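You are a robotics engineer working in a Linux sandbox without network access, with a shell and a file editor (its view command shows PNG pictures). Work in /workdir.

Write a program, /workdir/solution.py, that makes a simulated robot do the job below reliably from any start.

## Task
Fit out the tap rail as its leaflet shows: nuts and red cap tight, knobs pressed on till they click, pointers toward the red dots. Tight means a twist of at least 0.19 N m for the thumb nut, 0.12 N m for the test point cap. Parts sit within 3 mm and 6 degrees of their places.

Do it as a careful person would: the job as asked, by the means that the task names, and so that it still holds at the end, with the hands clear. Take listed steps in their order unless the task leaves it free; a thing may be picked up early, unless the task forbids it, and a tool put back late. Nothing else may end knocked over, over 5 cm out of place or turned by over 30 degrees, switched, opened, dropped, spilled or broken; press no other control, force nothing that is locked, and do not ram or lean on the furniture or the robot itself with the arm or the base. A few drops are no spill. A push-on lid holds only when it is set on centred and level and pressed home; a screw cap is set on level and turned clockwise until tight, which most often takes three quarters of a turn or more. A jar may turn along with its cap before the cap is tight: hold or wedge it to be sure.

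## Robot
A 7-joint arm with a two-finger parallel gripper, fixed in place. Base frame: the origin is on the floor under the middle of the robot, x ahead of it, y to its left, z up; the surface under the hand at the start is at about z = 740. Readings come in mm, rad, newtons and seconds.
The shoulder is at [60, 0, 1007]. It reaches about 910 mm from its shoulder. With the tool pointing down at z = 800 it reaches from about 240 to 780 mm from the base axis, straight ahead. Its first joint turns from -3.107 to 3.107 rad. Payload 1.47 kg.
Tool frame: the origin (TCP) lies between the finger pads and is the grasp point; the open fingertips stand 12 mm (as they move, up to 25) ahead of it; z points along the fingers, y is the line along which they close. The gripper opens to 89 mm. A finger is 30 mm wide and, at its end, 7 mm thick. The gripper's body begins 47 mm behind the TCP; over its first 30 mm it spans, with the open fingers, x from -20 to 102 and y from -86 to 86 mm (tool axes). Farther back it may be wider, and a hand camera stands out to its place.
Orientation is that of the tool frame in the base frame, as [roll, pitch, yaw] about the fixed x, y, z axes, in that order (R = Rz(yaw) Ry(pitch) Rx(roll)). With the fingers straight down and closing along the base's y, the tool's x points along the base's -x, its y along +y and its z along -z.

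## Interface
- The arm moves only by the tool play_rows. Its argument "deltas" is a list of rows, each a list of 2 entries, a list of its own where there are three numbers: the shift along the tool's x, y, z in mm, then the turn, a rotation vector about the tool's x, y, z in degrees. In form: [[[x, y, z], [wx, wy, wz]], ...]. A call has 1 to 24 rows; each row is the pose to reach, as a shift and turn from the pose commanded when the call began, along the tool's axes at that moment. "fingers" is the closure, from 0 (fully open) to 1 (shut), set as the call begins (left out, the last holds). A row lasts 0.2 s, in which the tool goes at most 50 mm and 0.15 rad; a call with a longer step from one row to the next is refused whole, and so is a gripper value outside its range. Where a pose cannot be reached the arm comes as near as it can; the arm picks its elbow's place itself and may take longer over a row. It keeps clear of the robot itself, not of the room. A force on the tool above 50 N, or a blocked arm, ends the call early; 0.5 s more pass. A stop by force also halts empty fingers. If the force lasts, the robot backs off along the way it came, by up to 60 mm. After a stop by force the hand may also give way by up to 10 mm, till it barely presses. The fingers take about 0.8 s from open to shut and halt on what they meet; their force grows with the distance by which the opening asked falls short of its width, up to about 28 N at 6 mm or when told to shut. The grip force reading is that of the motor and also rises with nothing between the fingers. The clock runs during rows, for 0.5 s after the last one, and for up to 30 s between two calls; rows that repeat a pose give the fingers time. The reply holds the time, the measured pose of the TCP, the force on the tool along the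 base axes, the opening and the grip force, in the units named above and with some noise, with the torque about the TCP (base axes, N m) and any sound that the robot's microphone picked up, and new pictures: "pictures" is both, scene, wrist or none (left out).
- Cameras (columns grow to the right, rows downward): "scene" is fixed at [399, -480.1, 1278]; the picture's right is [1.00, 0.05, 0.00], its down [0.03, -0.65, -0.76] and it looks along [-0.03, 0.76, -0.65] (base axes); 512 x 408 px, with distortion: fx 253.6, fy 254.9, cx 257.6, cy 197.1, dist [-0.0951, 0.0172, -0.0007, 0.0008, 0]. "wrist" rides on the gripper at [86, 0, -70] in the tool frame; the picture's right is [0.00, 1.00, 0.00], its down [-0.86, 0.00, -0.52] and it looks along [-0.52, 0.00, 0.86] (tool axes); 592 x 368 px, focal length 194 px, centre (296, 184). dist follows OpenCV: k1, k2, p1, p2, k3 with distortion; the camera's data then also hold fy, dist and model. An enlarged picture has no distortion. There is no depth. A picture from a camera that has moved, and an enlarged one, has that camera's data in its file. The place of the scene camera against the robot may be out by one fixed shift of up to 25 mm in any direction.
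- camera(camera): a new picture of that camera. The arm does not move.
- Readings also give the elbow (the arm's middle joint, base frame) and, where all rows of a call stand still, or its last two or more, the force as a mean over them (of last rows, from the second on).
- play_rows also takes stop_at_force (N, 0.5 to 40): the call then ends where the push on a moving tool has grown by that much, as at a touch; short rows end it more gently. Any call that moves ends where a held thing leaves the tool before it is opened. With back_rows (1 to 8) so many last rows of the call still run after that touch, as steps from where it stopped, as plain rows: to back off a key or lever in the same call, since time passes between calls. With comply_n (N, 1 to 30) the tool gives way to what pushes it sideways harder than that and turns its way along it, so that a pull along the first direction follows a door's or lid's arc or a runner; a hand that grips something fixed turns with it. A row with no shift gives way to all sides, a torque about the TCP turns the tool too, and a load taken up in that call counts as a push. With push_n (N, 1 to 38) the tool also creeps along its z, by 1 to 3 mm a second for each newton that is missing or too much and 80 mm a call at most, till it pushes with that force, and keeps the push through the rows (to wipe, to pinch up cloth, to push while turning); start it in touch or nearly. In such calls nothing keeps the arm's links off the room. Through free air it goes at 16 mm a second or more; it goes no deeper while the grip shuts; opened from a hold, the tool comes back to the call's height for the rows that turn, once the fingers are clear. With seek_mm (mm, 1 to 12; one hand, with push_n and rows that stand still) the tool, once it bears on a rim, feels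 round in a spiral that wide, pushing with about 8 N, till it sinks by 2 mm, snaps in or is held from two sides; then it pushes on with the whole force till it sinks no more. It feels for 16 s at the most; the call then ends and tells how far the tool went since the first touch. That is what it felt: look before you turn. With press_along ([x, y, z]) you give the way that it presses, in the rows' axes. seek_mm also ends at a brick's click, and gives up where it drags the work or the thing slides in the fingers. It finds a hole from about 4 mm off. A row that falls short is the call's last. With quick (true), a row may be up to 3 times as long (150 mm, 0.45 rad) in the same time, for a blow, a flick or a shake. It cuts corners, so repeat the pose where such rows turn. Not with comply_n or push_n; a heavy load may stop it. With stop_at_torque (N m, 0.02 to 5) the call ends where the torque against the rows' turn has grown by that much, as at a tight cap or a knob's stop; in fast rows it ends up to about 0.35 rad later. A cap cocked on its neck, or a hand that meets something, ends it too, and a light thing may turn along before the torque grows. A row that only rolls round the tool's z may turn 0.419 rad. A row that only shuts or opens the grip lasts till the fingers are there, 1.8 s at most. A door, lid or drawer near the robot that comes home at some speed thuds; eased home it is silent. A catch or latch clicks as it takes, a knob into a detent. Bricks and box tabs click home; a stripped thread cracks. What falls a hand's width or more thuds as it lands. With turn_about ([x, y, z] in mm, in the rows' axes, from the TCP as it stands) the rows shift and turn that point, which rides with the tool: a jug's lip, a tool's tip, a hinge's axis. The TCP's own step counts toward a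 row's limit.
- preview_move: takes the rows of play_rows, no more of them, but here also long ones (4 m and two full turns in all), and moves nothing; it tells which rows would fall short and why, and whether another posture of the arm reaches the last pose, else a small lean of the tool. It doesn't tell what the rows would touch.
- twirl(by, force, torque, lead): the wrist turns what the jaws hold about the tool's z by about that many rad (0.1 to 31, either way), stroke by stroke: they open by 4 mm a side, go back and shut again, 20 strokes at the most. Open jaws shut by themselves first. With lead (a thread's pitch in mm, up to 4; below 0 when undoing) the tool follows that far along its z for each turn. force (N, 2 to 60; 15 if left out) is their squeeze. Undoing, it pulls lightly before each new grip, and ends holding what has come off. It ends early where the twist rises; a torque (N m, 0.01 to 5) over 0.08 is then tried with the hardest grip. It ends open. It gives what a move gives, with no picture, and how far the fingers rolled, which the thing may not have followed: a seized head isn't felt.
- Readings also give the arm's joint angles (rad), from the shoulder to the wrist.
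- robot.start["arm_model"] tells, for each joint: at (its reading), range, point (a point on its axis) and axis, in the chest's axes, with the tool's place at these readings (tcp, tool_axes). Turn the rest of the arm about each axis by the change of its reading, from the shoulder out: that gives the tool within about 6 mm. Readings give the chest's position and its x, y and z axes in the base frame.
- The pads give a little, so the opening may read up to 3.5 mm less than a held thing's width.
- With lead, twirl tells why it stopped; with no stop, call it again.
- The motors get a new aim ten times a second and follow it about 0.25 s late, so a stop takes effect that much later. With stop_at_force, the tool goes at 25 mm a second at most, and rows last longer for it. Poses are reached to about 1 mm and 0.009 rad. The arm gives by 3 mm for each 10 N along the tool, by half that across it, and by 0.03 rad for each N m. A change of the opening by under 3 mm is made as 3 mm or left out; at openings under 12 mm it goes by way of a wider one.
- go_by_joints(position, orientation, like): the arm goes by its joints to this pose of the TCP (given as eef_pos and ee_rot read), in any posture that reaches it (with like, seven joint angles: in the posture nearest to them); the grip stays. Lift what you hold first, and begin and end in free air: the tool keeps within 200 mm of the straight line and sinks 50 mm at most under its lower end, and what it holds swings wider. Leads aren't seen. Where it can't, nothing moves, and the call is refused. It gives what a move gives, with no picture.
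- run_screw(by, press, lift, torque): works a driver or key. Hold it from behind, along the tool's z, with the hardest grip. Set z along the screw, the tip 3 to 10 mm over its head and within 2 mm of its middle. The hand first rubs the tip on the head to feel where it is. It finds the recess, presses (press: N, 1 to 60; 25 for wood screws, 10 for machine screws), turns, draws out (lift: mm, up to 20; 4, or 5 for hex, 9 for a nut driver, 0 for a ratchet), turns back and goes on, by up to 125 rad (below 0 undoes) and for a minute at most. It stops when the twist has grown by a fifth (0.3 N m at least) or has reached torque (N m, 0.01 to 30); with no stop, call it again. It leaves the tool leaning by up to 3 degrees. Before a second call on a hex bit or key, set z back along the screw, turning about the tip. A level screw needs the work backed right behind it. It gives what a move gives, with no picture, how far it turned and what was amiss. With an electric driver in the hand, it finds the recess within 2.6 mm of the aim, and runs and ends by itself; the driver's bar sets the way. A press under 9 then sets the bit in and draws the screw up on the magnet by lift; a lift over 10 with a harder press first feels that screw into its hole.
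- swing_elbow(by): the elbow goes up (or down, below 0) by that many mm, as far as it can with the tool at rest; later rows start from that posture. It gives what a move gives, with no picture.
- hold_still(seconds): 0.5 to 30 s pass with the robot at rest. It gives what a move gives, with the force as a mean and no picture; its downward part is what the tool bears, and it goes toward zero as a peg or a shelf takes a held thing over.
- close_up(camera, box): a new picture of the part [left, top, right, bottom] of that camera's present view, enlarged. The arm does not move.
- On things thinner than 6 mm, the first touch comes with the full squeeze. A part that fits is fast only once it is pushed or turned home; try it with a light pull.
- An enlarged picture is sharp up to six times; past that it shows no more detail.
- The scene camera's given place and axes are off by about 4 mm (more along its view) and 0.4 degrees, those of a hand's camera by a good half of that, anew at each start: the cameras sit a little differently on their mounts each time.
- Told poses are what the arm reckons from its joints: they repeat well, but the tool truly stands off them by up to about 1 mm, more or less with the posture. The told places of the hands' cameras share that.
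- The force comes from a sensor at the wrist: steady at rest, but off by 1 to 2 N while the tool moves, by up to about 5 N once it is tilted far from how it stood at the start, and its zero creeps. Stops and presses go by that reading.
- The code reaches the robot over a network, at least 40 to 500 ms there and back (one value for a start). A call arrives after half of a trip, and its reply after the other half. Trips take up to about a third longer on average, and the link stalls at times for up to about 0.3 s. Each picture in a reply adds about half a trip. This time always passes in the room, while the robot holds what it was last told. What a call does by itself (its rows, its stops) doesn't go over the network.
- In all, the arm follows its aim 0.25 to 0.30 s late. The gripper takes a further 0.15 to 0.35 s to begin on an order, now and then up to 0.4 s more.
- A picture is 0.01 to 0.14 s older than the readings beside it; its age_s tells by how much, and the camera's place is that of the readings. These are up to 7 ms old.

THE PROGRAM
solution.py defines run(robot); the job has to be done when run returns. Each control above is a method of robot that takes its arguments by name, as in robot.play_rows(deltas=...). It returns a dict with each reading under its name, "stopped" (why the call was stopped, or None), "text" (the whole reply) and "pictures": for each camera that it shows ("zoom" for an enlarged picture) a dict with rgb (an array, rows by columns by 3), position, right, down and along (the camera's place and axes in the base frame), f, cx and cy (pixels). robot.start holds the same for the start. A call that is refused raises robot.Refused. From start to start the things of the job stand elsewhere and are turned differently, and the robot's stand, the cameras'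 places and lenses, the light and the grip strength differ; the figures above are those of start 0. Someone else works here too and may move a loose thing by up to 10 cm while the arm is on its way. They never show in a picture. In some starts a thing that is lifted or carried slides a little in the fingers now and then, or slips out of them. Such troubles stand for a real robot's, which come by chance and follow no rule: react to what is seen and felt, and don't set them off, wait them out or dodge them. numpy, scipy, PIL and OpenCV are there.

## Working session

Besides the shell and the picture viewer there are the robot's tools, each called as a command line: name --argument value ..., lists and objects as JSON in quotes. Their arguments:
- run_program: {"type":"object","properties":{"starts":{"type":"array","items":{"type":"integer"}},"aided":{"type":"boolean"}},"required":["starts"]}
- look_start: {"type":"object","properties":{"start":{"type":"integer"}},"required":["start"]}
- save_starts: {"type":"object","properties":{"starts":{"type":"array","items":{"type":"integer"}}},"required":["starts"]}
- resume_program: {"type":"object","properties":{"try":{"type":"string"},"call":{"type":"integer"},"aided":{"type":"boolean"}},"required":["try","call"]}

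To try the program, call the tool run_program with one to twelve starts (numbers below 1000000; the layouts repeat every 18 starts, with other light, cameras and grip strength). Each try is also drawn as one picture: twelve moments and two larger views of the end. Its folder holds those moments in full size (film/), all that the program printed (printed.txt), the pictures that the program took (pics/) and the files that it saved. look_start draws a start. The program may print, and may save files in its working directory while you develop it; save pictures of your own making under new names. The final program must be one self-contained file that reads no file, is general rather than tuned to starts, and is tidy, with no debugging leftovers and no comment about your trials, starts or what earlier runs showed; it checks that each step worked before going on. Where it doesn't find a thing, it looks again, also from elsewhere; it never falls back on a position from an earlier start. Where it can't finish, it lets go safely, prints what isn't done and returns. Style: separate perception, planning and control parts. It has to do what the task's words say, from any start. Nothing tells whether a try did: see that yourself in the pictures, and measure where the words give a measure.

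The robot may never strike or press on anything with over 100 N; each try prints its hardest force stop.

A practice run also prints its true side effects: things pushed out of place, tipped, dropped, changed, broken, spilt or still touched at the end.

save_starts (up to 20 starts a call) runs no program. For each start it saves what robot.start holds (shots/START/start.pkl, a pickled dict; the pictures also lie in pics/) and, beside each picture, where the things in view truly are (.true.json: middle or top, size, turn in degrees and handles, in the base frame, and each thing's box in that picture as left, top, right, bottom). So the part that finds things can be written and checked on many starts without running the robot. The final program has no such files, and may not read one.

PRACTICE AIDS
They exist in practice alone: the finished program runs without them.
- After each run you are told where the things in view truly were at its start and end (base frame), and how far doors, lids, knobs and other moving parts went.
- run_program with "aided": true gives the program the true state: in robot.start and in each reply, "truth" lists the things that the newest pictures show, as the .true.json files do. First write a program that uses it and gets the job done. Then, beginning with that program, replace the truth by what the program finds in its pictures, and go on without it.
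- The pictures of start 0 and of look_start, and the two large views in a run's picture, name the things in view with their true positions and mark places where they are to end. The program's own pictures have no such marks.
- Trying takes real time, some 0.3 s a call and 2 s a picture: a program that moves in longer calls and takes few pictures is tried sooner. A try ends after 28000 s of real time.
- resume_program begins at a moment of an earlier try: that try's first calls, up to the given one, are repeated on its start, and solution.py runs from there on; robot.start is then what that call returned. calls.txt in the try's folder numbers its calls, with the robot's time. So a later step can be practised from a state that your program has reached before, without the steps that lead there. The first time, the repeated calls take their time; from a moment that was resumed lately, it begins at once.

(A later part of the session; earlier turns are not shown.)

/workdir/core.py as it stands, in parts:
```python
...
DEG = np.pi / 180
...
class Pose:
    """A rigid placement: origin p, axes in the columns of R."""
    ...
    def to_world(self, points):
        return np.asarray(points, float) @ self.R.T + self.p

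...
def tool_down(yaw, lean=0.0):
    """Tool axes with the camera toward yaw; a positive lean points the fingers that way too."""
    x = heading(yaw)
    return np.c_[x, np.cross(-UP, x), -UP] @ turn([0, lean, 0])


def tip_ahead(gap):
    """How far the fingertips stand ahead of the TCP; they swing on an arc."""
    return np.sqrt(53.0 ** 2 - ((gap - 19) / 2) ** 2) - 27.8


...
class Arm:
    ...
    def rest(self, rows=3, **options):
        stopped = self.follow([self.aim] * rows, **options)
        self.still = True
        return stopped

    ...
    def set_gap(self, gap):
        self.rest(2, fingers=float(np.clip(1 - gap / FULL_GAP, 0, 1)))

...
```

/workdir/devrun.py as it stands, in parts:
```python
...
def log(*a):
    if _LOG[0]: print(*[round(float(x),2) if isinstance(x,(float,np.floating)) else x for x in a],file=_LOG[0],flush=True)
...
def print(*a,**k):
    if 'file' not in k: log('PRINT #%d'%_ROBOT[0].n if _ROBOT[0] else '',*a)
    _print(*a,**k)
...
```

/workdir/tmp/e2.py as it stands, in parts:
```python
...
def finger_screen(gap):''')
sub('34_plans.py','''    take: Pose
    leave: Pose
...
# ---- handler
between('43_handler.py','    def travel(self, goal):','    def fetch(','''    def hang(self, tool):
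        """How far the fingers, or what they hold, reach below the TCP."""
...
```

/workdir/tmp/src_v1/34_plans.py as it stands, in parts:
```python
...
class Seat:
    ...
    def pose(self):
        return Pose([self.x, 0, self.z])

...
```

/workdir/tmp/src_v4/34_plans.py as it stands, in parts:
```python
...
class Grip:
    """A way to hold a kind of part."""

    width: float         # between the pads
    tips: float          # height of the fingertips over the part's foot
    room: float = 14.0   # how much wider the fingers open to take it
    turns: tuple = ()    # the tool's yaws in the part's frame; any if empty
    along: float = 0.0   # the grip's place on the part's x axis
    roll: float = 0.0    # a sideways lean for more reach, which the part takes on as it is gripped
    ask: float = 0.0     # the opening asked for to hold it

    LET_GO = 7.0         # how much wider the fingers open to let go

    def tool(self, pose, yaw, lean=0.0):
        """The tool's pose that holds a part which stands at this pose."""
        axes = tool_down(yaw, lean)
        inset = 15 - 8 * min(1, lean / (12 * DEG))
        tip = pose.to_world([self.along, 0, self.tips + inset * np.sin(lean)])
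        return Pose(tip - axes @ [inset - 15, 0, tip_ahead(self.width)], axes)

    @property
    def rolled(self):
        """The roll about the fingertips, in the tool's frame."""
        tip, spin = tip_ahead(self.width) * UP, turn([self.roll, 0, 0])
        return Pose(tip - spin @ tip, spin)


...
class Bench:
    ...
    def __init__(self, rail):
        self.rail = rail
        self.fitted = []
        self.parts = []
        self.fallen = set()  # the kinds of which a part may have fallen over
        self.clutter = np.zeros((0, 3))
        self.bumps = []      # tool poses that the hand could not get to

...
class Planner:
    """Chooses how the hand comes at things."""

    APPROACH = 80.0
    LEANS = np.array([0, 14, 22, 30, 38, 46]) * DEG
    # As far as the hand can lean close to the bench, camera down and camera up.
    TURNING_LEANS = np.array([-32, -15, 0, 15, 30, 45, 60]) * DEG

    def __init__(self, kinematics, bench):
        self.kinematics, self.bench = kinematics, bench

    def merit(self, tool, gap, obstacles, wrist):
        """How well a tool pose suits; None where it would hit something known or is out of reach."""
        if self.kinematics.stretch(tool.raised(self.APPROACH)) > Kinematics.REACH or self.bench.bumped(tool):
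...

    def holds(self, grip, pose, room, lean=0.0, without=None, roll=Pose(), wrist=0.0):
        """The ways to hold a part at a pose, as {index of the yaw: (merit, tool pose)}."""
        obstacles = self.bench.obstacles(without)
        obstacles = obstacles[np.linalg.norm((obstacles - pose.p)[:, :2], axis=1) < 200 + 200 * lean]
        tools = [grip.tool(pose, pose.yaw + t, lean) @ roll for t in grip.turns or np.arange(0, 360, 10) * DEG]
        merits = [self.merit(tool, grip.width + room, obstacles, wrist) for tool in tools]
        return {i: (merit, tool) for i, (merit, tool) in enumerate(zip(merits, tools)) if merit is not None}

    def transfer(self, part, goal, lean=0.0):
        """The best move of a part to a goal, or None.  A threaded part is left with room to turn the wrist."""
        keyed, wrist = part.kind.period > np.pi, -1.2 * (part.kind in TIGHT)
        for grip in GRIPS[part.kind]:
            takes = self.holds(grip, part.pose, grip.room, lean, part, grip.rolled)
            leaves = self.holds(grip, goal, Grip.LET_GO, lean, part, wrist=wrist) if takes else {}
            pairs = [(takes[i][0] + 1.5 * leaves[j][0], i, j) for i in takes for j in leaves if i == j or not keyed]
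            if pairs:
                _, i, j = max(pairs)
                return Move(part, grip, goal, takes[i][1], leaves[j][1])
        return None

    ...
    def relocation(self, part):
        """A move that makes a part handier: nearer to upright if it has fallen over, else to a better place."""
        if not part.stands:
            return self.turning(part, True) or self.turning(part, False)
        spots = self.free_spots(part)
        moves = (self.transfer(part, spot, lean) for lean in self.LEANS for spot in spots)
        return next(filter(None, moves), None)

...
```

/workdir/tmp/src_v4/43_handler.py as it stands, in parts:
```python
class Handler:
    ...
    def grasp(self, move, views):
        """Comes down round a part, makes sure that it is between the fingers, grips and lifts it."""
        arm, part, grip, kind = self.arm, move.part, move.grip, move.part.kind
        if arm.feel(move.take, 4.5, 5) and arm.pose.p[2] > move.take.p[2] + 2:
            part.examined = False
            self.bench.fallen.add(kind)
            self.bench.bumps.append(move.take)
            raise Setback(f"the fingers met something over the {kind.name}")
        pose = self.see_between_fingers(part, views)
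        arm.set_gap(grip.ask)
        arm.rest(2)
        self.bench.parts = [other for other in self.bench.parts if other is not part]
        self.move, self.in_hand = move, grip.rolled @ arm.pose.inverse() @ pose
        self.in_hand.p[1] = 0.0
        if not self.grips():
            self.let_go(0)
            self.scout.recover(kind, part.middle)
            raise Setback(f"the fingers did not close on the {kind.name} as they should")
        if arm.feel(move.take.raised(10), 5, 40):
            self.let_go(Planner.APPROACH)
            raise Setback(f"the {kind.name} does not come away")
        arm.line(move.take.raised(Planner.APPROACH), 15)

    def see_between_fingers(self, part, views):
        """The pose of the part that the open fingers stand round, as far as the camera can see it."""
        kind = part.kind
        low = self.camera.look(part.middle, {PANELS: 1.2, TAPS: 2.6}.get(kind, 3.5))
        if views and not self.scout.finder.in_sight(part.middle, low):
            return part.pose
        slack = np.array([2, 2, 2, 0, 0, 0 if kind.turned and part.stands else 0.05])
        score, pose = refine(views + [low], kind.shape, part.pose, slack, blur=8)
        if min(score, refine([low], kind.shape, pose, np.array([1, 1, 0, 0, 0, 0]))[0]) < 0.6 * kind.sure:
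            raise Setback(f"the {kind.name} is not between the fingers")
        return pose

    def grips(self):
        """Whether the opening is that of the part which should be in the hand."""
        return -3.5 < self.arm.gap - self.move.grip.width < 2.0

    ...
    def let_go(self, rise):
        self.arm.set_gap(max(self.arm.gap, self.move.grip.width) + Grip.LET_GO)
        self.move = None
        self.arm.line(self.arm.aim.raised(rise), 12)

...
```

```bash
cd /workdir; sed -n 80,300p src/26_parts.py
```

```text
        plan = Plan.under(view, self.rail, 1.5)
        rgb, covered = plan.picture(view, kind.face)
        n = int(kind.radius / plan.cell) + 2
        u, v = np.meshgrid(*[np.arange(-n, n + 1) * plan.cell] * 2)
        likeness = has_colour(rgb, kind.colour, self.wood) * 1.0
        if kind in (NUTS, BEZELS):  # bright metal may mirror the bench
            likeness += 0.75 * has_colour(rgb, "wood", self.wood)
        share = kernel_mean(likeness * covered, np.hypot(u, v) < kind.radius)
        rim = abs(np.hypot(u, v) - kind.radius) < 0.6 * plan.cell
        way = np.round(np.arctan2(v, u) / np.pi * EdgeMap.BINS).astype(int) % EdgeMap.BINS
        maps = EdgeMap(rgb).by_direction(1)[:, 1:-1, 1:-1] * covered
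        votes = np.mean([kernel_mean(maps[i], rim & (way == i)) for i in np.unique(way[rim])], 0)
        score = share * (votes if kind.colour == "grey" else 0.3 + votes) * self.off_board(plan.points)
        points = [plan.points[cell] for cell in peaks(score.astype(np.float32), n, 0.2, 14)]
        return [Pose(point, self.rail.R) for point in points
                if self.in_sight(point + kind.face * UP, view, 0.7 * kind.radius)][:8]

    def oddities(self, kind, view, parts):
        """Places where something small, and none of these parts, stands out from the bench: (score, point)."""
        plan = Plan.under(view, self.rail, 1.5)
        rgb, covered = plan.picture(view, kind.radius)
        if kind.colour == "grey":
            around = cv2.medianBlur(rgb.astype(np.uint8), 51)
            odd = np.clip(abs(np.log((rgb + 4) / (around + 4.0))).max(2) / 0.15 - 0.7, 0, 1)
        else:
            odd = has_colour(rgb, kind.colour, self.wood)
        odd = odd * covered * self.off_board(plan.points, 2)
        for part in parts:
            if kind.colour in ("grey", part.kind.colour):
                shift = (part.middle - view.camera.p) * (part.middle[2] - self.rail.p[2] - kind.radius)
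                odd = odd * (part.distance(plan.points + shift / (part.middle[2] - view.camera.p[2])) > 5)
        reach = np.hypot(*np.meshgrid(*[np.arange(-30, 31) * plan.cell] * 2))
        score = kernel_mean(odd, reach < kind.radius) - kernel_mean(odd, abs(reach - kind.radius - 17) < 7)
        return [(score[cell], plan.points[cell]) for cell in peaks(score, 12, 0.15, 12)
                if self.in_sight(plan.points[cell] + kind.radius * UP, view, kind.radius)]

    def examine(self, kind, views, point):
        """The part of this kind that lies at a point, whichever way up."""
        fits = []
        for tilt, roll in ((0, 0), *kind.rests):
            lying = turn([0, tilt * DEG, 0]) @ turn(UP * roll * DEG)
            sectors = [[0]] if kind.turned and tilt % 180 == 0 else np.arange(0, 360, 8).reshape(5, -1)
            for yaws in sectors:
                poses = [at_rest(kind, turn(UP * yaw * DEG) @ lying, point) for yaw in yaws]
                for _, pose in search(views, kind.shape, poses, grid(*np.eye(3)[:2], 14, 1.4))[:1]:
                    tip = 0.15 * (tilt % 180 > 0)
                    _, pose = refine(views, kind.shape, pose, np.array([4, 4, 1 + 10 * tip, tip, tip, 0.2]), blur=6)
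                    fits.append((*self.evidence(kind, views, pose), pose))
        _, score, pose = max(fits, key=lambda fit: fit[0], default=(0, 0.0, Pose(point)))
        if kind is KNOBS and pose.tilt < DEG:
            pose = read_pointer(views[0], pose)[1]
        return Part(kind, pose, score, True)

    @staticmethod
    def evidence(kind, views, pose):
        """How much of what the views show a part at this pose explains, and the share of its edges that show."""
        shares = [refine([view], kind.shape, pose, np.array([0.7, 0.7, 0.7, 0, 0, 0]))[0] for view in views]
        counts = np.array([len(outline_in(view, kind.shape, pose)[0]) for view in views])
        return (np.array(shares) - 0.3) @ counts, np.average(shares, weights=counts + 1e-6)

    def panel_spots(self, views):
        plan = Plan(self.rail, (-700, 700), (-550, 400), 4.0)
        grey = np.zeros(plan.points.shape[:2], np.float32)
        for view in views:
            rgb, covered = plan.picture(view, PANELS.face)
            grey = np.maximum(grey, has_colour(rgb, "grey", self.wood) & covered)
        u, v = np.meshgrid(*[np.arange(-42, 43) * plan.cell] * 2)
        yaws, scores = np.arange(0, 180, 3) * DEG, []
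        for yaw in yaws:
            along, across = abs(u * np.cos(yaw) + v * np.sin(yaw)), abs(v * np.cos(yaw) - u * np.sin(yaw))
            inside = (along < 135) & (across < 27)
            scores.append(kernel_mean(grey, inside) - kernel_mean(grey, (along < 155) & (across < 45) & ~inside))
        best = np.max(scores, 0) * self.off_board(plan.points)
        return [Pose.upright(plan.points[cell], self.rail.yaw + yaws[np.argmax(scores, 0)[cell]])
                for cell in peaks(best.astype(np.float32), 15, 0.45, 2)]

    def fit(self, kind, views, guess):
        """The part of this kind that fits best near a guess."""
        view = min(views, key=lambda v: np.linalg.norm(v.project(guess.p) / v.size - [0.5, 0.45]))
        reach, turns = {PANELS: (16, np.arange(-3, 3.1, 1.5)), TAPS: (8, np.arange(0, 360, 12)),
                        SWITCHES: (5, np.arange(0, 180, 12))}.get(kind, (5, [0]))
        poses = [Pose.upright(guess.p, guess.yaw + t * DEG) for t in turns]
        results = search([view], kind.shape, poses, grid(*self.rail.R.T[:2], reach, reach / 8))
        if kind is TAPS:
            results.sort(key=lambda result: -result[0] - 0.4 * self.outlet_shows(view, result[1]))
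        slack = np.array([4, 4, 0.7, 0, 0, 0 if kind.turned else 0.2])
        fits = [refine(views, kind.shape, pose, slack) for _, pose in results[:2]]
        score, pose = max(fits, key=lambda fit: fit[0], default=(0.0, guess))
        if kind is PANELS:
            return self.read_panel(views, view, pose)
        if kind is KNOBS:
            shows, pose = read_pointer(view, pose)
            score *= shows
        return Part(kind, pose, score)

    def read_panel(self, views, view, rough):
        """Settles the panel's place along its length by its holes, and its heading by its red dots."""
        poses = [Pose.upright(rough.p, rough.yaw + flip) for flip in (0, np.pi)]
        fits = search([view], PANEL_FACE, poses, np.outer(np.arange(-90, 90.1, 1.0), rough.R[:, 0]))
        if not fits:
            return Part(PANELS, rough)
        redness, _, pose = max((self.dots_show(view, pose), score, pose) for score, pose in fits)
        score, pose = refine(views, PANEL, pose, np.array([2, 2, 0.7, 0, 0, 0.05]))
        return Part(PANELS, pose, score * (redness > 0.25))

    @staticmethod
    def dots_show(view, pose):
        """How much redder the panel is at its dots than opposite them."""
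        dots, blanks = pose.to_world(RED_DOTS), pose.to_world(RED_DOTS * [1, -1, 1])
        seen = view.shows(view.project(dots)) & view.shows(view.project(blanks))
        return (tints(view.colours(dots))[1] - tints(view.colours(blanks))[1])[seen].mean() if seen.any() else 0.0

    def outlet_shows(self, view, pose):
        """The share of a tap's outlet that is brass in the view; what the tap hides counts half."""
        points = np.array([(x, y, 20.0) for x in (-2, 2) for y in range(24, 40, 2)])
        hidden = TAP_BODY.hides(points, pose.to_local(view.camera.p), -2.0)
        return np.where(hidden, 0.5, has_colour(view.colours(pose.to_world(points)), "brass", self.wood)).mean()

    def stands_free(self, part, view):
        """Whether bare bench or mat shows round most of a part."""
        ring = np.array([heading(a) for a in np.arange(36) * 10 * DEG]) * (part.kind.radius + 7)
        rgb = view.colours(part.pose.p + ring + part.kind.face * UP)
        light = tints(rgb)[0]
        even = abs(light - np.median(light)) < 0.08
        return (has_colour(rgb, "wood", self.wood) | has_colour(rgb, "grey", self.wood) & even).mean() > 0.55

    def find(self, kinds, views):
        """The parts of these kinds that the views show, surest first."""
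        found = []
        for kind in kinds:
            if kind is PANELS:
                found += [self.fit(kind, views, spot) for spot in self.panel_spots(views)]
                continue
            for view in views:
                fits = [self.fit(kind, [view], spot) for spot in self.spots(kind, view)]
                found += [part for part in fits if self.stands_free(part, view)]
        parts = []
        for part in sorted(found, key=lambda part: -part.score - 0.25 * (part.kind is KNOBS)):
            if part.score > part.kind.sure and not any(map(part.overlaps, parts)):
                parts.append(part)
        return parts

    def update(self, parts, kinds, views):
        """A list of parts brought up to date with new views.  Those that have fallen over are kept as they are."""
        tipped = [part for part in parts if not part.stands]
        found = [new for new in self.find(kinds, views) if not any(map(new.overlaps, tipped))]
        for part in parts:
            if not part.stands or any(map(part.overlaps, found)):
                continue
            top = part.pose.p + part.kind.face * UP
            clear = [view for view in views if self.in_sight(top, view, part.kind.radius + 5)]
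            if clear:
                part = self.fit(part.kind, clear[:1], part.pose)
            if part.score > 0.8 * part.kind.sure:
                found.append(part)
        for new in found:
            new.examined = any(old.examined and np.linalg.norm(old.middle - new.middle) < 4 for old in parts)
        return found + tipped

    def clutter(self, views, parts):
        """Points on top of all that is neither bench, rail nor part, taken as higher the wider it is."""
        plan = Plan(self.rail, (-650, 600), (-500, 450), 5.0)
        bare = ~self.off_board(plan.points, 10)
        for view in views:
            rgb, covered = plan.picture(view)
            bare |= covered & has_colour(rgb, "wood", self.wood)
        for part in parts:
            bare |= part.distance(plan.points) < 5 + 0.6 * part.kind.face
        taken = cv2.morphologyEx((~bare).astype(np.uint8), cv2.MORPH_OPEN, np.ones((3, 3), np.uint8))
        depth = cv2.distanceTransform(taken, cv2.DIST_L2, 3) * plan.cell
        keep = (depth > 0) & (depth < 130)
        return plan.points[keep] + np.outer(15 + 2 * depth[keep], UP)


def read_pointer(view, pose):
    """Whether the pointer shows on a standing knob, and the knob's pose turned to match it."""
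    angles = np.arange(0, 360, 3) * DEG
    rays = np.array([heading(a) for a in angles])[:, None] * np.arange(4, 14)[:, None]
    light = np.sort(tints(view.colours(pose.p + KNOBS.height * UP + rays))[0], 1)[:, :7].mean(1)
    rough = Pose.upright(pose.p, angles[light.argmax()] - np.pi / 2)
    score, seen = refine([view], POINTER, rough, np.array([0.8, 0.8, 0, 0, 0, 0.15]), blur=5)
    return score > 0.45 and light.max() - np.median(light) > 0.35, Pose.upright(pose.p, seen.yaw)


def sight_held(view, kind, expected):
    """The pose of the part between the fingers.  Returns (score, pose)."""
    wide = kind is PANELS
    slack = np.array([1.5, 1.5, 1.5 if wide else 0.15, 0.02 * wide, 0.02 * wide, 0 if kind.turned else 0.03])
    score, pose = refine([view], kind.shape, expected, slack, expected.R, blur=8)
    if kind is KNOBS:
        shows, pose = read_pointer(view, pose)
        score *= shows
    return score, pose


def sight_pin(views, assembly, pin, rail):
    """The rail's pose as it shows close to a pin; each finer fit counts only where it is clear."""
    for shape, slack, blur, least in ((assembly, [2, 2, 1], 8, 0.3), (pin, [1, 1, 0.7], 5, 0.4)):
        score, seen = refine(views, shape, rail, np.r_[slack, 0, 0, 0], blur=blur)
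        if score > least and np.linalg.norm((seen.p - rail.p)[:2]) < 1.3 * slack[0]:
            rail = seen
    return rail


def sight_seated(view, seat, rail):
    """The pose of a part on its pin, in the rail's frame.  Returns (score, pose)."""
    kind = seat.kind
    results = search([view], kind.shape, [rail @ seat.pose], np.outer(np.arange(-4, seat.depth + 6, 0.4), UP))
    if not results:
        return 0.0, seat.pose
    score, pose = refine([view], kind.shape, results[0][1], np.array([0.2, 0.2, 2, 0, 0, 0 if kind.turned else 0.05]))
    if kind is KNOBS:
        shows, pose = read_pointer(view, pose)
        score *= shows
    return score, rail.inverse() @ pose
```

```bash
cd /workdir; grep -n -A32 "^SEAT 3" runs/042_start58/log.txt | cut -c1-220; echo ------; grep -n -A48 "^SEAT 3" runs/042_start60/log.txt | cut -c1-220; echo; grep -h "grasp gap 1[5-7]" runs/042_*/log.txt | awk '{print $3,$4}' | sort | uniq -c | sort -k1 -n -r | head -40
```

```text
36:SEAT 3 seal at x = 70 on the rail call 173 t 343.6 real 649 j [-1.4   0.42 -0.07  1.89  0.04  0.85 -0.79]
37-   next_move seal RELOCATE to [ 369.85 -477.87  741.57] tilt 0 -> 0 grip 18+14 lean 30 -> 30 clear 60.0 9.11
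38-   look_at seal [ 437.6  -732.03] -> 0.68 [ 0.3  -0.18 -0.25] 0.0
39-   grasp gap 16.1 0.1 [-10.68   0.    30.55] foot z -0.38
40-   put_down #191
41-   next_move seal direct tilt 0 -> 0 grip 18+14 lean 0 -> 0 clear 28.84 20.86
42-   look_at seal [ 369.65 -477.79] -> GONE
43-   survey 0 knob 0.80 -154,-526; knob 0.73 -170,-681; knob 0.64 119,-398; control 0.87 192,-661; spark s 0.82 -182,-413; thumb n 0.81 197,-413; bezel 0.80 40,-405; thumb n 0.78 214,-295; bezel 0.76 -23,-464; bezel 0.7
44-   next_move seal RELOCATE to [ 369.85 -477.87  741.57] tilt 0 -> 0 grip 18+14 lean 30 -> 30 clear 60.0 9.34
45-   look_at seal [ 437.61 -732.31] -> 0.68 [ 0.29 -0.62 -0.25] 0.0
46-   grasp gap 16.1 0.0 [-11.46   0.    30.55] foot z -0.77
47-   put_down #234
48-   next_move seal direct tilt 0 -> 0 grip 18+14 lean 0 -> 0 clear 28.55 20.45
49-   look_at seal [ 369.55 -477.91] -> GONE
50-   survey 0 knob 0.80 -155,-525; knob 0.76 -170,-681; knob 0.69 119,-398; control 0.87 192,-661; spark s 0.82 -182,-413; thumb n 0.82 197,-413; bezel 0.80 40,-405; thumb n 0.79 213,-295; bezel 0.76 -86,-427; bezel 0.7
51-   next_move seal RELOCATE to [ 369.85 -477.87  741.57] tilt 0 -> 0 grip 18+14 lean 30 -> 30 clear 60.0 8.04
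52-   look_at seal [ 437.39 -733.39] -> 0.68 [-0.02 -0.   -0.12] 0.0
53-   grasp gap 16.1 0.0 [-11.61   0.    31.17] foot z -1.38
54-   put_down #277
55-   next_move seal direct tilt 0 -> 0 grip 18+14 lean 0 -> 0 clear 28.69 19.63
56-   look_at seal [ 369.82 -477.93] -> GONE
57-   survey 0 knob 0.79 -154,-526; knob 0.77 -170,-680; knob 0.69 119,-398; control 0.87 192,-661; spark s 0.82 -182,-412; thumb n 0.81 197,-413; bezel 0.80 40,-405; thumb n 0.79 214,-295; bezel 0.76 -86,-426; bezel 0.7
58-   next_move seal RELOCATE to [ 369.85 -477.87  741.57] tilt 0 -> 0 grip 18+14 lean 30 -> 30 clear 60.0 8.51
59-   look_at seal [ 436.61 -733.55] -> 0.68 [ 0.33 -0.1  -0.15] -0.0
60-   grasp gap 16.1 0.1 [-11.54   0.    31.21] foot z -1.38
61-   put_down #320
62-   next_move seal direct tilt 0 -> 0 grip 18+14 lean 0 -> 0 clear 28.61 20.02
63-   look_at seal [ 369.9  -477.79] -> GONE
64-   survey 0 knob 0.81 -154,-526; knob 0.74 -170,-681; knob 0.68 119,-398; control 0.87 192,-661; spark s 0.82 -182,-413; thumb n 0.80 197,-413; bezel 0.80 40,-406; thumb n 0.78 214,-295; bezel 0.76 -86,-427; bezel 0.7
65-   next_move seal RELOCATE to [ 369.85 -477.87  741.57] tilt 0 -> 0 grip 18+14 lean 30 -> 30 clear 60.0 8.82
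66-   look_at seal [ 436.72 -733.98] -> 0.67 [-0.03  0.2  -0.12] 0.0
67-   grasp gap 16.1 0.1 [-11.33   0.    30.81] foot z -0.93
68-   put_down #363
------
37:SEAT 3 seal at x = 70 on the rail call 172 t 382.0 real 678 j [ 0.    0.53  0.03  1.71 -0.02  0.91 -0.83]
38-   next_move seal RELOCATE to [532.32 180.3  742.11] tilt 0 -> 0 grip 18+14 lean 14 -> 14 clear 17.63 44.78
39-   look_at seal [749.17 236.85] -> 0.75 [ 0.54  0.69 -0.15] 0.0
40-   grasp gap 15.2 2.1 [-9.41  0.   30.35] foot z -1.55
41-   put_down #190
42-   next_move seal direct tilt 0 -> 0 grip 18+14 lean 0 -> 0 clear 14.13 60.0
43-   look_at seal [532.02 180.94] -> 0.76 [ 0.37 -0.02  2.32] 0.0
44-   grasp gap 16.3 1.0 [-0.29  0.   28.9 ] foot z -1.61
45-   sight_held 0.11 [ 0.7  -0.37  0.01] -0.0 | free 0.12 [ 0.52 -0.49  0.65] [0.29 0.43 0.  ]
46-PRINT #209 seal at x = 70 on the rail: the seal has moved in the fingers
47-   holds_something False 15.9
48-   examine #229 seal [596.84 -30.81] -> 0.74 [595.05 -31.01 745.7 ] axis [-0. -0.  1.]
49-   sight_seated 0.12 [ 0.01 -0.02 -3.23] 0.0
50-   next_move seal RELOCATE to [547.42 -44.69 742.11] tilt 0 -> 0 grip 18+14 lean 46 -> 46 clear 2.54 60.0
51-   look_at seal [594.96 -30.66] -> 0.79 [1.46 0.44 0.34] -0.0
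52-   grasp gap 15.9 0.1 [-13.     0.    30.72] foot z -0.3
53-   put_down #250
54-   examine #263 seal [547.68 -44.2 ] -> 0.04 [557.44 -43.33 750.43] axis [ 1.   -0.05  0.  ]
55-   next_move seal direct tilt 0 -> 0 grip 18+14 lean 0 -> 0 clear 24.22 60.0
56-   look_at seal [547.68 -44.2 ] -> GONE
57-   examine #281 seal [597.67 -28.76] -> 0.74 [597.33 -28.7  745.65] axis [-0. -0.  1.]
58-   next_move seal RELOCATE to [547.42 -44.69 742.11] tilt 0 -> 0 grip 18+14 lean 46 -> 46 clear 2.22 60.0
59-PRINT #282 seal at x = 70 on the rail: a pose is out of reach
60-   sight_seated 0.13 [-0.04  0.01 -2.95] 0.0
61-   next_move none
62-PRINT #287 seal at x = 70 on the rail: no seal can be gripped
63-   sight_seated 0.13 [-0.09  0.05 -2.26] 0.0
64-   survey 0 knob 0.73 627,-219; knob 0.72 793,-262; knob 0.67 791,-168; control 0.88 762,60; bezel 0.83 469,218; bezel 0.82 421,-5; thumb n 0.81 564,-113; spark s 0.80 543,-236; spark s 0.80 534,23; bezel 0.79 361,108
65-   examine #322 seal [596.74 -28.49] -> 0.73 [597.25 -28.75 745.86] axis [-0. -0.  1.]
66-   next_move none
67-PRINT #322 seal at x = 70 on the rail: no seal can be gripped
68-   sight_seated 0.13 [-0.05  0.01 -2.58] 0.0
69-   survey 0 knob 0.75 793,-262; knob 0.72 627,-219; knob 0.67 791,-169; control 0.88 762,60; bezel 0.82 421,-5; bezel 0.82 469,218; thumb n 0.81 564,-113; spark s 0.79 534,23; bezel 0.79 361,108; spark s 0.79 543,-236
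70-   examine #358 seal [596.94 -28.36] -> 0.73 [597.34 -28.7  746.07] axis [-0. -0.  1.]
71-   next_move seal RELOCATE to [547.42 -44.69 742.11] tilt 0 -> 0 grip 18+8 lean 46 -> 46 clear 1.56 60.0
72-   look_at seal [597.34 -28.7 ] -> 0.78 [ 0.99  0.81 -0.18] 0.0
73-   grasp gap 15.9 0.1 [-13.75   0.    31.03] foot z -1.06
74-   put_down #376
75-   examine #389 seal [547.24 -44.47] -> 0.03 [555.68 -58.74 749.97] axis [ 1.   -0.01 -0.01]
76-   next_move seal direct tilt 0 -> 0 grip 18+14 lean 0 -> 0 clear 24.35 60.0
77-   look_at seal [547.24 -44.47] -> GONE
78-   examine #407 seal [597.74 -28.28] -> 0.74 [597.17 -28.28 745.81] axis [-0. -0.  1.]
79-   next_move seal RELOCATE to [547.42 -44.69 742.11] tilt 0 -> 0 grip 18+14 lean 46 -> 46 clear 2.47 60.0
80-PRINT #408 seal at x = 70 on the rail: a pose is out of reach
81-   sight_seated 0.13 [-0.05  0.01 -2.58] 0.0
82-   next_move none
83-PRINT #413 seal at x = 70 on the rail: no seal can be gripped
84-   sight_seated 0.12 [-0.04 -0.01 -2.27] 0.0
85-   survey 0 knob 0.74 627,-218; knob 0.72 793,-262; knob 0.68 792,-169; control 0.88 762,60; bezel 0.83 421,-6; bezel 0.82 470,219; thumb n 0.81 564,-113; spark s 0.80 543,-236; spark s 0.80 534,22; bezel 0.78 362,108

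     17 16.1 0.0
     10 16.1 0.1
      8 15.6 0.1
      4 15.6 0.0
      3 15.9 0.1
      2 16.8 0.7
      2 16.5 1.8
      2 16.3 1.7
      2 16.3 1.5
      2 16.3 1.3
      1 16.8 1.6
      1 16.8 1.4
      1 16.8 1.1
      1 16.8 0.9
      1 16.8 0.4
      1 16.7 1.5
      1 16.6 2.5
      1 16.6 1.5
      1 16.6 0.7
      1 16.5 1.6
      1 16.5 1.4
      1 16.5 1.3
      1 16.5 1.2
      1 16.5 1.1
      1 16.4 2.1
      1 16.4 1.9
      1 16.4 1.6
      1 16.4 1.4
      1 16.4 0.4
      1 16.3 1.9
      1 16.3 1.0
      1 16.3 0.6
      1 16.1 1.0
      1 16.1 0.7
      1 16.1 0.2
      1 15.6 2.6
      1 15.6 2.2
      1 15.2 2.1
      1 15.1 3.7
```

```bash
cd /workdir; ls runs | cut -d_ -f1 | sort | uniq -c | tail -12; cat > tmp/t.py <<'EOF'
import glob,re
rows=[]
for f in sorted(glob.glob('runs/0[34]*/log.txt')):
    L=open(f).read().split('\n')
    for i,l in enumerate(L):
        m=re.match(r'\s+grasp gap (1[4-7]\.\d+) ([\d.]+) \[\s*(\S+)',l)
        if m and abs(float(m[3]))<5:
            nxt=[x for x in L[i+1:i+4]]
            held=[x for x in nxt if 'sight_held' in x]
            rows.append((float(m[2]),float(m[1]),f.split('/')[1],(held[0].split()[1] if held else nxt[0].strip()[:60])))
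rows.sort()
for r in rows[:28]: print(r)
print(len(rows),[r for r in rows if not re.match(r'0\.[4-9]',r[3])])
EOF
python3 tmp/t.py
```

```text
      1 031
      1 032
      1 033
      1 034
      1 035
      1 036
     12 037
      1 038
      1 039
      1 040
      1 041
     12 042
(0.0, 16.3, '037_start31', '0.11')
(0.4, 16.4, '042_start44', '0.51')
(0.4, 16.8, '042_start49', '0.55')
(0.6, 16.3, '042_start60', '0.63')
(0.7, 16.1, '042_start52', '0.41')
(0.7, 16.8, '042_start53', '0.68')
(0.7, 16.8, '042_start59', '0.61')
(0.8, 16.7, '037_start31', '0.65')
(0.9, 16.8, '042_start44', '0.68')
(1.0, 16.1, '042_start52', '0.43')
(1.0, 16.3, '037_start27', '0.61')
(1.0, 16.3, '042_start60', '0.11')
(1.0, 16.4, '037_start44', '0.62')
(1.0, 16.7, '037_start39', '0.58')
(1.0, 16.8, '037_start37', '0.54')
(1.1, 16.1, '037_start36', '0.47')
(1.1, 16.5, '037_start47', '0.58')
(1.1, 16.5, '042_start56', '0.51')
(1.1, 16.7, '037_start36', '0.63')
(1.1, 16.8, '042_start53', '0.58')
(1.2, 16.5, '042_start56', '0.52')
(1.2, 16.7, '037_start31', '0.57')
(1.3, 16.3, '037_start30', '0.37')
(1.3, 16.3, '037_start39', '0.55')
(1.3, 16.3, '042_start49', '0.57')
(1.3, 16.3, '042_start58', '0.48')
(1.3, 16.5, '037_start34', '0.51')
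(1.3, 16.5, '037_start43', '0.51')
71 [(0.0, 16.3, '037_start31', '0.11'), (1.0, 16.3, '042_start60', '0.11'), (1.3, 16.3, '037_start30', '0.37'), (1.9, 16.3, '042_start48', '0.38'), (2.2, 15.6, '042_start56', 'STOP #240 play_rows stopped in row 7: the held thing left th'), (2.3, 14.9, '037_start37', '0.38')]
```

```bash
cd /workdir; cat > tmp/e.py <<'EOF'
from tmp.ed import *
sub('34_plans.py','''    ask: float = 0.0     # the opening asked for to hold it
''','''    ask: float = 0.0     # the opening asked for to hold it
    lean: float = 0.0    # of the fingers, toward the camera
    inset: float = 15.0  # from the corner of the fingertips that is away from the camera to the part's axis
''')
sub('34_plans.py','''    def tool(self, pose, yaw, lean=0.0):
        """The tool's pose that holds a part which stands at this pose."""
        axes = tool_down(yaw, lean)
        inset = 15 - 8 * min(1, lean / (12 * DEG))
        tip = pose.to_world([self.along, 0, self.tips + inset * np.sin(lean)])
        return Pose(tip - axes @ [inset - 15, 0, tip_ahead(self.width)], axes)
''','''    def tool(self, pose, yaw):
        """The tool's pose that holds a part which stands at this pose."""
        axes = tool_down(yaw, self.lean)
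        tip = pose.to_world([self.along, 0, self.tips + self.inset * np.sin(self.lean) - min(0.7, 3 * self.lean)])
        return Pose(tip - axes @ [self.inset - 15, 0, tip_ahead(self.width)], axes)
''')
sub('34_plans.py','''    LEANS = np.array([0, 14, 22, 30, 38, 46]) * DEG
''','''    # Lean (degrees) and inset of a grip: plain, off centre for a part in a tight place, leaning for one far away.
    STANCES = ((0, 15), (0, 6), (0, 24), (14, 7), (22, 5), (30, 3), (38, 2), (46, 1))
''')
sub('34_plans.py','''    def holds(self, grip, pose, room, lean=0.0, without=None, roll=Pose(), wrist=0.0):''','''    def holds(self, grip, pose, room, without=None, roll=Pose(), wrist=0.0):''')
sub('34_plans.py','''< 200 + 200 * lean]
        tools = [grip.tool(pose, pose.yaw + t, lean) @ roll''','''< 200 + 200 * grip.lean]
        tools = [grip.tool(pose, pose.yaw + t) @ roll''')
sub('34_plans.py','''    def transfer(self, part, goal, lean=0.0):''','''    def transfer(self, part, goal, lean=0, inset=15):''')
sub('34_plans.py','''            takes = self.holds(grip, part.pose, grip.room, lean, part, grip.rolled)
            leaves = self.holds(grip, goal, Grip.LET_GO, lean, part, wrist=wrist) if takes else {}
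''','''            grip = replace(grip, lean=lean * DEG, inset=inset)
            takes = self.holds(grip, part.pose, grip.room, part, grip.rolled)
            leaves = self.holds(grip, goal, Grip.LET_GO, part, wrist=wrist) if takes else {}
''')
sub('34_plans.py','''(self.transfer(part, spot, lean) for lean in self.LEANS for spot in spots)''','''(self.transfer(part, spot, *stance) for stance in self.STANCES for spot in spots)''')
sub('43_handler.py','''        arm.set_gap(grip.ask)
        arm.rest(2)
        self.bench.parts''','''        bears = self.close(grip)
        self.bench.parts''')
sub('43_handler.py','''        if not self.grips():
            self.let_go(0)
''','''        if not (bears and self.grips()):
            self.let_go(0)
            self.bench.bumps.append(move.take)
''')
sub('43_handler.py','''    def see_between_fingers(self''','''    def close(self, grip):
        """Shuts the fingers; on a soft part no farther than till they bear on it.  Returns whether they do."""
        for tighter in (0, 0.8, 1.6) if grip.ask else (0,):
            if tighter:
                self.arm.set_gap(grip.width + grip.room)
            self.arm.set_gap(grip.ask - tighter)
            self.arm.rest(2)
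            if self.arm.reading["gripper_force"] > 0.45:
                return True
        return False

    def see_between_fingers(self''')
sub('34_plans.py','''        self.bumps = []      # tool poses that the hand could not get to''','''        self.bumps = []      # tool poses that the hand could not get to, or got no hold in''')
EOF
./py tmp/e.py; grep -n "lean" src/4*.py src/34*.py | cut -c1-170; sed -n 1,200p src/20_view.py
```

```text
src/42_scout.py:6:    # Turn and lean of the tool (degrees), distance, angle of sight and aim along the rail.
src/42_scout.py:63:        for yaw, lean, distance, sight, x in self.CALIBRATION_VIEWS:
src/42_scout.py:65:            tool = viewpoint(target, tool_down(rail.yaw + np.pi / 2 + yaw * DEG, lean * DEG), distance, sight * DEG)
src/34_plans.py:10:    roll: float = 0.0    # a sideways lean for more reach, which the part takes on as it is gripped
src/34_plans.py:12:    lean: float = 0.0    # of the fingers, toward the camera
src/34_plans.py:19:        axes = tool_down(yaw, self.lean)
src/34_plans.py:20:        tip = pose.to_world([self.along, 0, self.tips + self.inset * np.sin(self.lean) - min(0.7, 3 * self.lean)])
src/34_plans.py:129:    # Lean (degrees) and inset of a grip: plain, off centre for a part in a tight place, leaning for one far away.
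src/34_plans.py:131:    # As far as the hand can lean close to the bench, camera down and camera up.
src/34_plans.py:152:        obstacles = obstacles[np.linalg.norm((obstacles - pose.p)[:, :2], axis=1) < 200 + 200 * grip.lean]
src/34_plans.py:157:    def transfer(self, part, goal, lean=0, inset=15):
src/34_plans.py:161:            grip = replace(grip, lean=lean * DEG, inset=inset)
src/34_plans.py:201:        The fingers close along a level hinge, and the hand leans about it.  That turns a part by a quarter
src/34_plans.py:212:        for (band, width), hinge, side, lean in product(bands, hinges, (1, -1), self.TURNING_LEANS):
src/34_plans.py:213:            angle = upward * abs(np.clip(lean + side * wanted, *self.TURNING_LEANS[[0, -1]]) - lean)
src/34_plans.py:218:            axes = tool_down(bearing_of(side * hinge) + np.pi / 2, lean)
src/34_plans.py:222:                takes.append((merit + 2 * hold[0] + 8 * angle - 2 * abs(lean), grip, hold[1], spin, hold[2]))
src/34_plans.py:259:            for lean in np.array([18, 10, 26, 0, 34, -10, 42]) - slant:
src/34_plans.py:260:                axes = tool_down(self.bench.rail.yaw + np.pi / 2 + yaw * DEG, lean * DEG)
# =============================================================================
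# Perception
# =============================================================================


def told_pose(picture):
    axes = np.c_[picture["right"], picture["down"], picture["along"]]
    return Pose(picture["position"], Rotation.from_matrix(axes).as_matrix())


class View:
    """A picture with the pose of its camera (x right, y down, z along the view).

    screens lists the shapes, with their poses, that stand in front of what is looked for.
    """

    def __init__(self, picture, camera=None, tool=None):
        self.rgb = np.asarray(picture["rgb"])
        self.camera, self.tool = camera or told_pose(picture), tool
        self.f = picture["f"]
        self.centre = np.array([picture["cx"], picture["cy"]]) - 0.5
        self.size = np.array(self.rgb.shape[1::-1])
        self.screens = []

    def project(self, points):
        local = self.camera.to_local(points)
        return self.centre + self.f * local[..., :2] / np.maximum(local[..., 2:], 1.0)

    def shows(self, pixels, border=3):
        return ((pixels > border) & (pixels < self.size - 1 - border)).all(-1)

    def on_level(self, pixels, z):
        """Where the rays through these pixels meet the level z."""
        flat = (np.asarray(pixels, float) - self.centre) / self.f
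        rays = np.concatenate([flat, np.ones(flat.shape[:-1] + (1,))], -1) @ self.camera.R.T
        return self.camera.p + rays * (z - self.camera.p[2]) / np.minimum(rays[..., 2:], -1e-3)

    def colours(self, points):
        return sample(self.smooth, self.project(points))

    @cached_property
    def smooth(self):
        return cv2.GaussianBlur(self.rgb.astype(np.float32), (0, 0), 1.2)

    @cached_property
    def edges(self):
        return EdgeMap(self.rgb)


def sample(image, pixels):
    """Bilinear samples of an image at pixels of any shape."""
    shape = pixels.shape[:-1]
    flat = pixels.reshape(-1, 2).astype(np.float32)
    padded = np.resize(flat, (-(-len(flat) // 1024) * 1024, 2)).reshape(-1, 1024, 2)
    values = cv2.remap(image, padded, None, cv2.INTER_LINEAR, borderMode=cv2.BORDER_REPLICATE)
    return values.reshape((-1,) + image.shape[2:])[:len(flat)].reshape(shape + image.shape[2:])


class EdgeMap:
    """Colour gradients of a picture, in units of its grain."""

    BINS = 12
    CLEAR = 4.0

    def __init__(self, rgb):
        image = cv2.GaussianBlur(np.sqrt(rgb.astype(np.float32) + 6), (0, 0), 1.1)
        self.gx = cv2.Sobel(image, cv2.CV_32F, 1, 0)
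        self.gy = cv2.Sobel(image, cv2.CV_32F, 0, 1)
        grain = np.percentile(np.sqrt((self.gx ** 2 + self.gy ** 2).sum(2)), 40) + 0.1
        self.gx /= grain
        self.gy /= grain
        self._maps = {}

    def strength(self, across, along):
        """0 to 1: how clearly a gradient marks an edge that runs the expected way."""
        clear = np.maximum(across - 2 * along, 0)
        return clear / (clear + self.CLEAR ** 2)

    def crossings(self, pixels, normals, reach, keep=5):
        """The edges met along each normal: their offsets in pixels and their strengths."""
        offsets = np.arange(-reach - 1, reach + 1.1, 0.5)
        tangents = np.c_[-normals[:, 1], normals[:, 0]]
        line = pixels[:, None] + normals[:, None] * offsets[:, None]
        strip = line[:, :, None] + tangents[:, None, None] * np.array([-2.0, 0, 2])[:, None]
        gx, gy = sample(self.gx, strip).mean(2), sample(self.gy, strip).mean(2)
        nx, ny = normals[:, 0, None, None], normals[:, 1, None, None]
        across = ((gx * nx + gy * ny) ** 2).sum(2)
        along = ((gy * nx - gx * ny) ** 2).sum(2)
        before, here, after = across[:, :-2], across[:, 1:-1], across[:, 2:]
        weight = self.strength(here, along[:, 1:-1]) * ((here > before) & (here >= after))
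        where = offsets[1:-1] + 0.25 * (after - before) / np.maximum(2 * here - before - after, 1e-6)
        best = np.argsort(-weight, 1)[:, :keep]
        return np.take_along_axis(where, best, 1), np.take_along_axis(weight, best, 1)

    def by_direction(self, blur):
        """One map of nearby edge strength for each direction of the normal."""
        if blur not in self._maps:
            maps = []
            disc = cv2.getStructuringElement(cv2.MORPH_ELLIPSE, (2 * blur - 1, 2 * blur - 1))
            for angle in np.arange(self.BINS) * np.pi / self.BINS:
                c, s = np.float32(np.cos(angle)), np.float32(np.sin(angle))
                plain = self.strength(((self.gx * c + self.gy * s) ** 2).sum(2),
                                      ((self.gy * c - self.gx * s) ** 2).sum(2))
                maps.append(cv2.GaussianBlur(cv2.dilate(plain, disc), (0, 0), 0.7 * blur))
            self._maps[blur] = np.pad(np.array(maps), ((0, 0), (1, 1), (1, 1)))
        return self._maps[blur]


def outline_in(view, shape, pose, coarseness=1.0):
    """A shape's visible edge points (in its frame), their pixels and the normals there."""
    points, tangents = shape.visible_edges(pose.to_local(view.camera.p), coarseness)
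    world = pose.to_world(points)
    pixels = view.project(world)
    along = unit(view.project(pose.to_world(points + 0.1 * tangents)) - pixels)
    keep = view.shows(pixels)
    for screen, place in view.screens:
        keep &= ~screen.hides(place.to_local(world), place.to_local(view.camera.p), -0.5)
    return points[keep], pixels[keep], np.c_[-along[:, 1], along[:, 0]][keep]


def search(views, shape, poses, shifts):
    """Tries each pose with each shift.  Returns (score, pose) of each pose's best shift, best first."""
    spacing = np.sort(np.linalg.norm(shifts - shifts[len(shifts) // 2], axis=1))[min(1, len(shifts) - 1)]
    results = []
    for pose in poses:
        hits = [np.zeros((len(shifts), 0))]
        for view in views:
            scale = view.f / np.linalg.norm(poses[0].p - view.camera.p)
            maps = view.edges.by_direction(int(np.clip(round(0.5 * spacing * scale), 1, 6)))
            points, _, normals = outline_in(view, shape, pose, 1.5)
            bins = np.round(np.arctan2(normals[:, 1], normals[:, 0]) / np.pi * EdgeMap.BINS).astype(int)
            pixels = view.project(pose.to_world(points) + shifts[:, None])
            u, v = np.moveaxis(np.clip(np.round(pixels).astype(int) + 1, 0, view.size + 1), -1, 0)
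            hits.append(maps[bins % EdgeMap.BINS, v, u])
        hits = np.hstack(hits)
        if hits.shape[1] >= 12:
            scores = hits.mean(1)
            results.append((scores.max(), pose.shifted(shifts[scores.argmax()])))
    return sorted(results, key=lambda result: -result[0])


def grid(first, second, reach, step):
    """Shifts that fill a square spanned by two directions."""
    n = int(np.ceil(reach / step))
    a, b = np.meshgrid(*[np.arange(-n, n + 1) * step] * 2)
    return np.outer(a.ravel(), first) + np.outer(b.ravel(), second)


def refine(views, shape, pose, slack, axes=np.eye(3), prior=None, blur=3.0):
    """Pulls a shape's edges onto those in the views.  Returns (share of edges matched, pose).

    slack gives the spread about prior for three shifts (mm) and three turns (rad) along axes.
    """
    prior = prior or pose
    slack = np.maximum(slack, 1e-5)
    matched = 0.0
    for widths in (np.geomspace(blur, 1.5, 5), np.geomspace(1.5, 0.9, 5)):
        data = []
        for view in views:
            points, pixels, normals = outline_in(view, shape, pose)
            if len(points):
                data.append((view, points, pixels, normals,
                             *view.edges.crossings(pixels, normals, np.ceil(2.5 * widths[0]))))
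        if not data:
            return 0.0, pose
        for width in widths:
            off_prior = np.r_[axes.T @ (pose.p - prior.p), axes.T @ rotvec_of(pose.R @ prior.R.T)]
            stiffness, pull, hits = np.diag(slack ** -2.0), -off_prior / slack ** 2, []
            for view, points, pixels, normals, offsets, strengths in data:
                world = pose.to_world(points)
                now = view.project(world)
                gaps = offsets - ((now - pixels) * normals).sum(1)[:, None]
                near = strengths * np.exp(-0.5 * (gaps / width) ** 2)
                share = near / (near.sum(1, keepdims=True) + 0.25)
                nudges = [np.broadcast_to(a, world.shape) for a in axes.T]
                nudges += [np.cross(a, world - pose.p) for a in axes.T]
                jacobian = np.stack([((view.project(world + 1e-3 * n) - now) * normals).sum(1)
                                     for n in nudges], 1) / 1e-3
                trust = 0.15 / width ** 2
                stiffness = stiffness + trust * jacobian.T @ (jacobian * share.sum(1)[:, None])
                pull = pull + trust * jacobian.T @ (share * gaps).sum(1)
                hits.append((strengths * np.exp(-0.5 * (gaps / 1.5) ** 2)).max(1))
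            step = np.linalg.solve(stiffness, pull)
            pose = Pose(pose.p + axes @ step[:3], turn(axes @ step[3:]) @ pose.R)
            matched = np.concatenate(hits).mean()
    return matched, pose
```

```bash
cd /workdir; cat > tmp/e.py <<'EOF'
from tmp.ed import *
sub('34_plans.py',''' - min(0.7, 3 * self.lean)])''','''])''')
EOF
./py tmp/e.py; echo "RESUME=('042_start58',3); LAST=4" > exp.py; ./mkexp
```

```text
(no output)
```

resume_program --try "042_start58" --call 173

```text
start 58: the program ran to its end; ended at 537 s after 105 calls; force stops 0; side effects: none; picture: runs/044_start58/film.png
truly, at the start (base frame, mm): tap seal middle [153.0, -454.0, 744.0], turned -87.0 degrees; gas tap middle [415.0, -393.0, 776.0], turned -67.0 degrees; spark switch middle [-12.0, -657.0, 746.0], turned 156.0 degrees; bezel middle [40.0, -405.0, 744.0], turned 127.0 degrees; tap seal middle [438.0, -733.0, 744.0], turned -61.0 degrees; gas tap middle [236.0, -484.0, 776.0], turned 39.0 degrees; spark switch middle [-66.0, -695.0, 746.0], turned 154.0 degrees; bezel middle [-23.0, -464.0, 744.0], turned 180.0 degrees; tap seal middle [372.0, -581.0, 744.0], turned -50.0 degrees; gas tap middle [276.0, -378.0, 776.0], turned 19.0 degrees; spark switch middle [-182.0, -413.0, 746.0], turned -168.0 degrees; bezel middle [-85.0, -427.0, 744.0], turned -175.0 degrees; control panel middle [188.0, -660.0, 745.0], turned 173.0 degrees; control knob middle [120.0, -398.0, 753.0], turned -41.0 degrees; control knob middle [-154.0, -526.0, 753.0], turned -50.0 degrees; control knob middle [-170.0, -681.0, 753.0], turned -161.0 degrees
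truly, at the end (base frame, mm): tap seal middle [185.0, -543.0, 778.0], turned -54.0 degrees; gas tap middle [415.0, -393.0, 776.0], turned -67.0 degrees; spark switch middle [-12.0, -657.0, 746.0], turned 156.0 degrees; bezel middle [40.0, -405.0, 744.0], turned 127.0 degrees; tap seal middle [45.0, -544.0, 778.0], turned -165.0 degrees; gas tap middle [236.0, -484.0, 776.0], turned 39.0 degrees; spark switch middle [-66.0, -695.0, 746.0], turned 154.0 degrees; bezel middle [-23.0, -464.0, 744.0], turned 180.0 degrees; tap seal middle [115.0, -544.0, 778.0], turned -27.0 degrees; gas tap middle [276.0, -378.0, 776.0], turned 19.0 degrees; spark switch middle [-182.0, -413.0, 746.0], turned -168.0 degrees; bezel middle [-85.0, -427.0, 744.0], turned -175.0 degrees; control panel middle [188.0, -660.0, 745.0], turned 173.0 degrees; control knob middle [120.0, -398.0, 753.0], turned -41.0 degrees; control knob middle [-154.0, -526.0, 753.0], turned -50.0 degrees; control knob middle [-170.0, -681.0, 753.0], turned -161.0 degrees
```

```bash
cd /workdir; cat runs/044_start58/log.txt | cut -c1-220; echo "RESUME=('042_start60',3); LAST=4" > exp.py; ./mkexp
```

```text
SEAT 3 seal at x = 70 on the rail call 173 t 0 real 0 j [-1.4   0.42 -0.07  1.89  0.04  0.85 -0.79]
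   next_move seal RELOCATE to [ 369.85 -477.87  741.57] tilt 0 -> 0 grip 18+14 lean 30 -> 30 clear 60.0 8.97
   look_at seal [ 437.6  -732.03] -> 0.69 [ 0.1  -0.31 -0.19] 0.0
   grasp gap 14.4 0.0 [-14.87   0.    30.49] foot z -2.42
   put_down #190
   next_move seal direct tilt 0 -> 0 grip 18+14 lean 0 -> 0 clear 29.25 19.43
   look_at seal [ 370.24 -478.11] -> GONE
   survey 0 knob 0.82 -155,-525; knob 0.76 -170,-681; knob 0.64 119,-398; control 0.87 192,-661; spark s 0.84 -182,-413; thumb n 0.81 197,-412; bezel 0.80 40,-405; thumb n 0.77 214,-295; bezel 0.77 -86,-427; bezel 0.75 -
   next_move seal RELOCATE to [ 369.85 -477.87  741.57] tilt 0 -> 0 grip 18+14 lean 30 -> 30 clear 60.0 9.6
   look_at seal [ 438.09 -732.82] -> 0.7 [ 0.5  -0.18 -0.14] 0.0
   grasp gap 15.6 3.9 [-14.47   0.    29.21] foot z -1.12
   feel met at [0.17 0.38 2.41] [ 0.04 -0.06  0.28] [ 0.   -0.04  0.04]
   put_down #233
   next_move seal direct tilt 0 -> 0 grip 18+14 lean 0 -> 0 clear 28.43 21.4
   look_at seal [ 370.11 -477.3 ] -> 0.75 [ 0.55 -0.7   0.95] 0.0
   grasp gap 15.6 3.1 [-0.02  0.   28.23] foot z -0.93
   sight_held 0.36 [-0.06 -0.48  0.06] -0.0 | free 0.48 [-4.17  0.01  4.34] [-2.26 -1.7  -0.  ]
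   sight_pin [ 0.28  0.31 -0.19]
   feel met at [-0.24 -0.63  1.73] [ 0.15 -1.04  0.3 ] [-0.03 -0.09 -0.01]
   insert [ 0.15  0.6  13.83]
   feel met at [-0.12 -0.58 17.77] [-0.27  0.24 -0.02] [-0.11 -0.13 -0.01]
   press 26 over floor 1.17 left [ 0.23 -0.56  0.68]
   sight_seated 0.68 [-0.29  0.43 -0.28] -0.0
```

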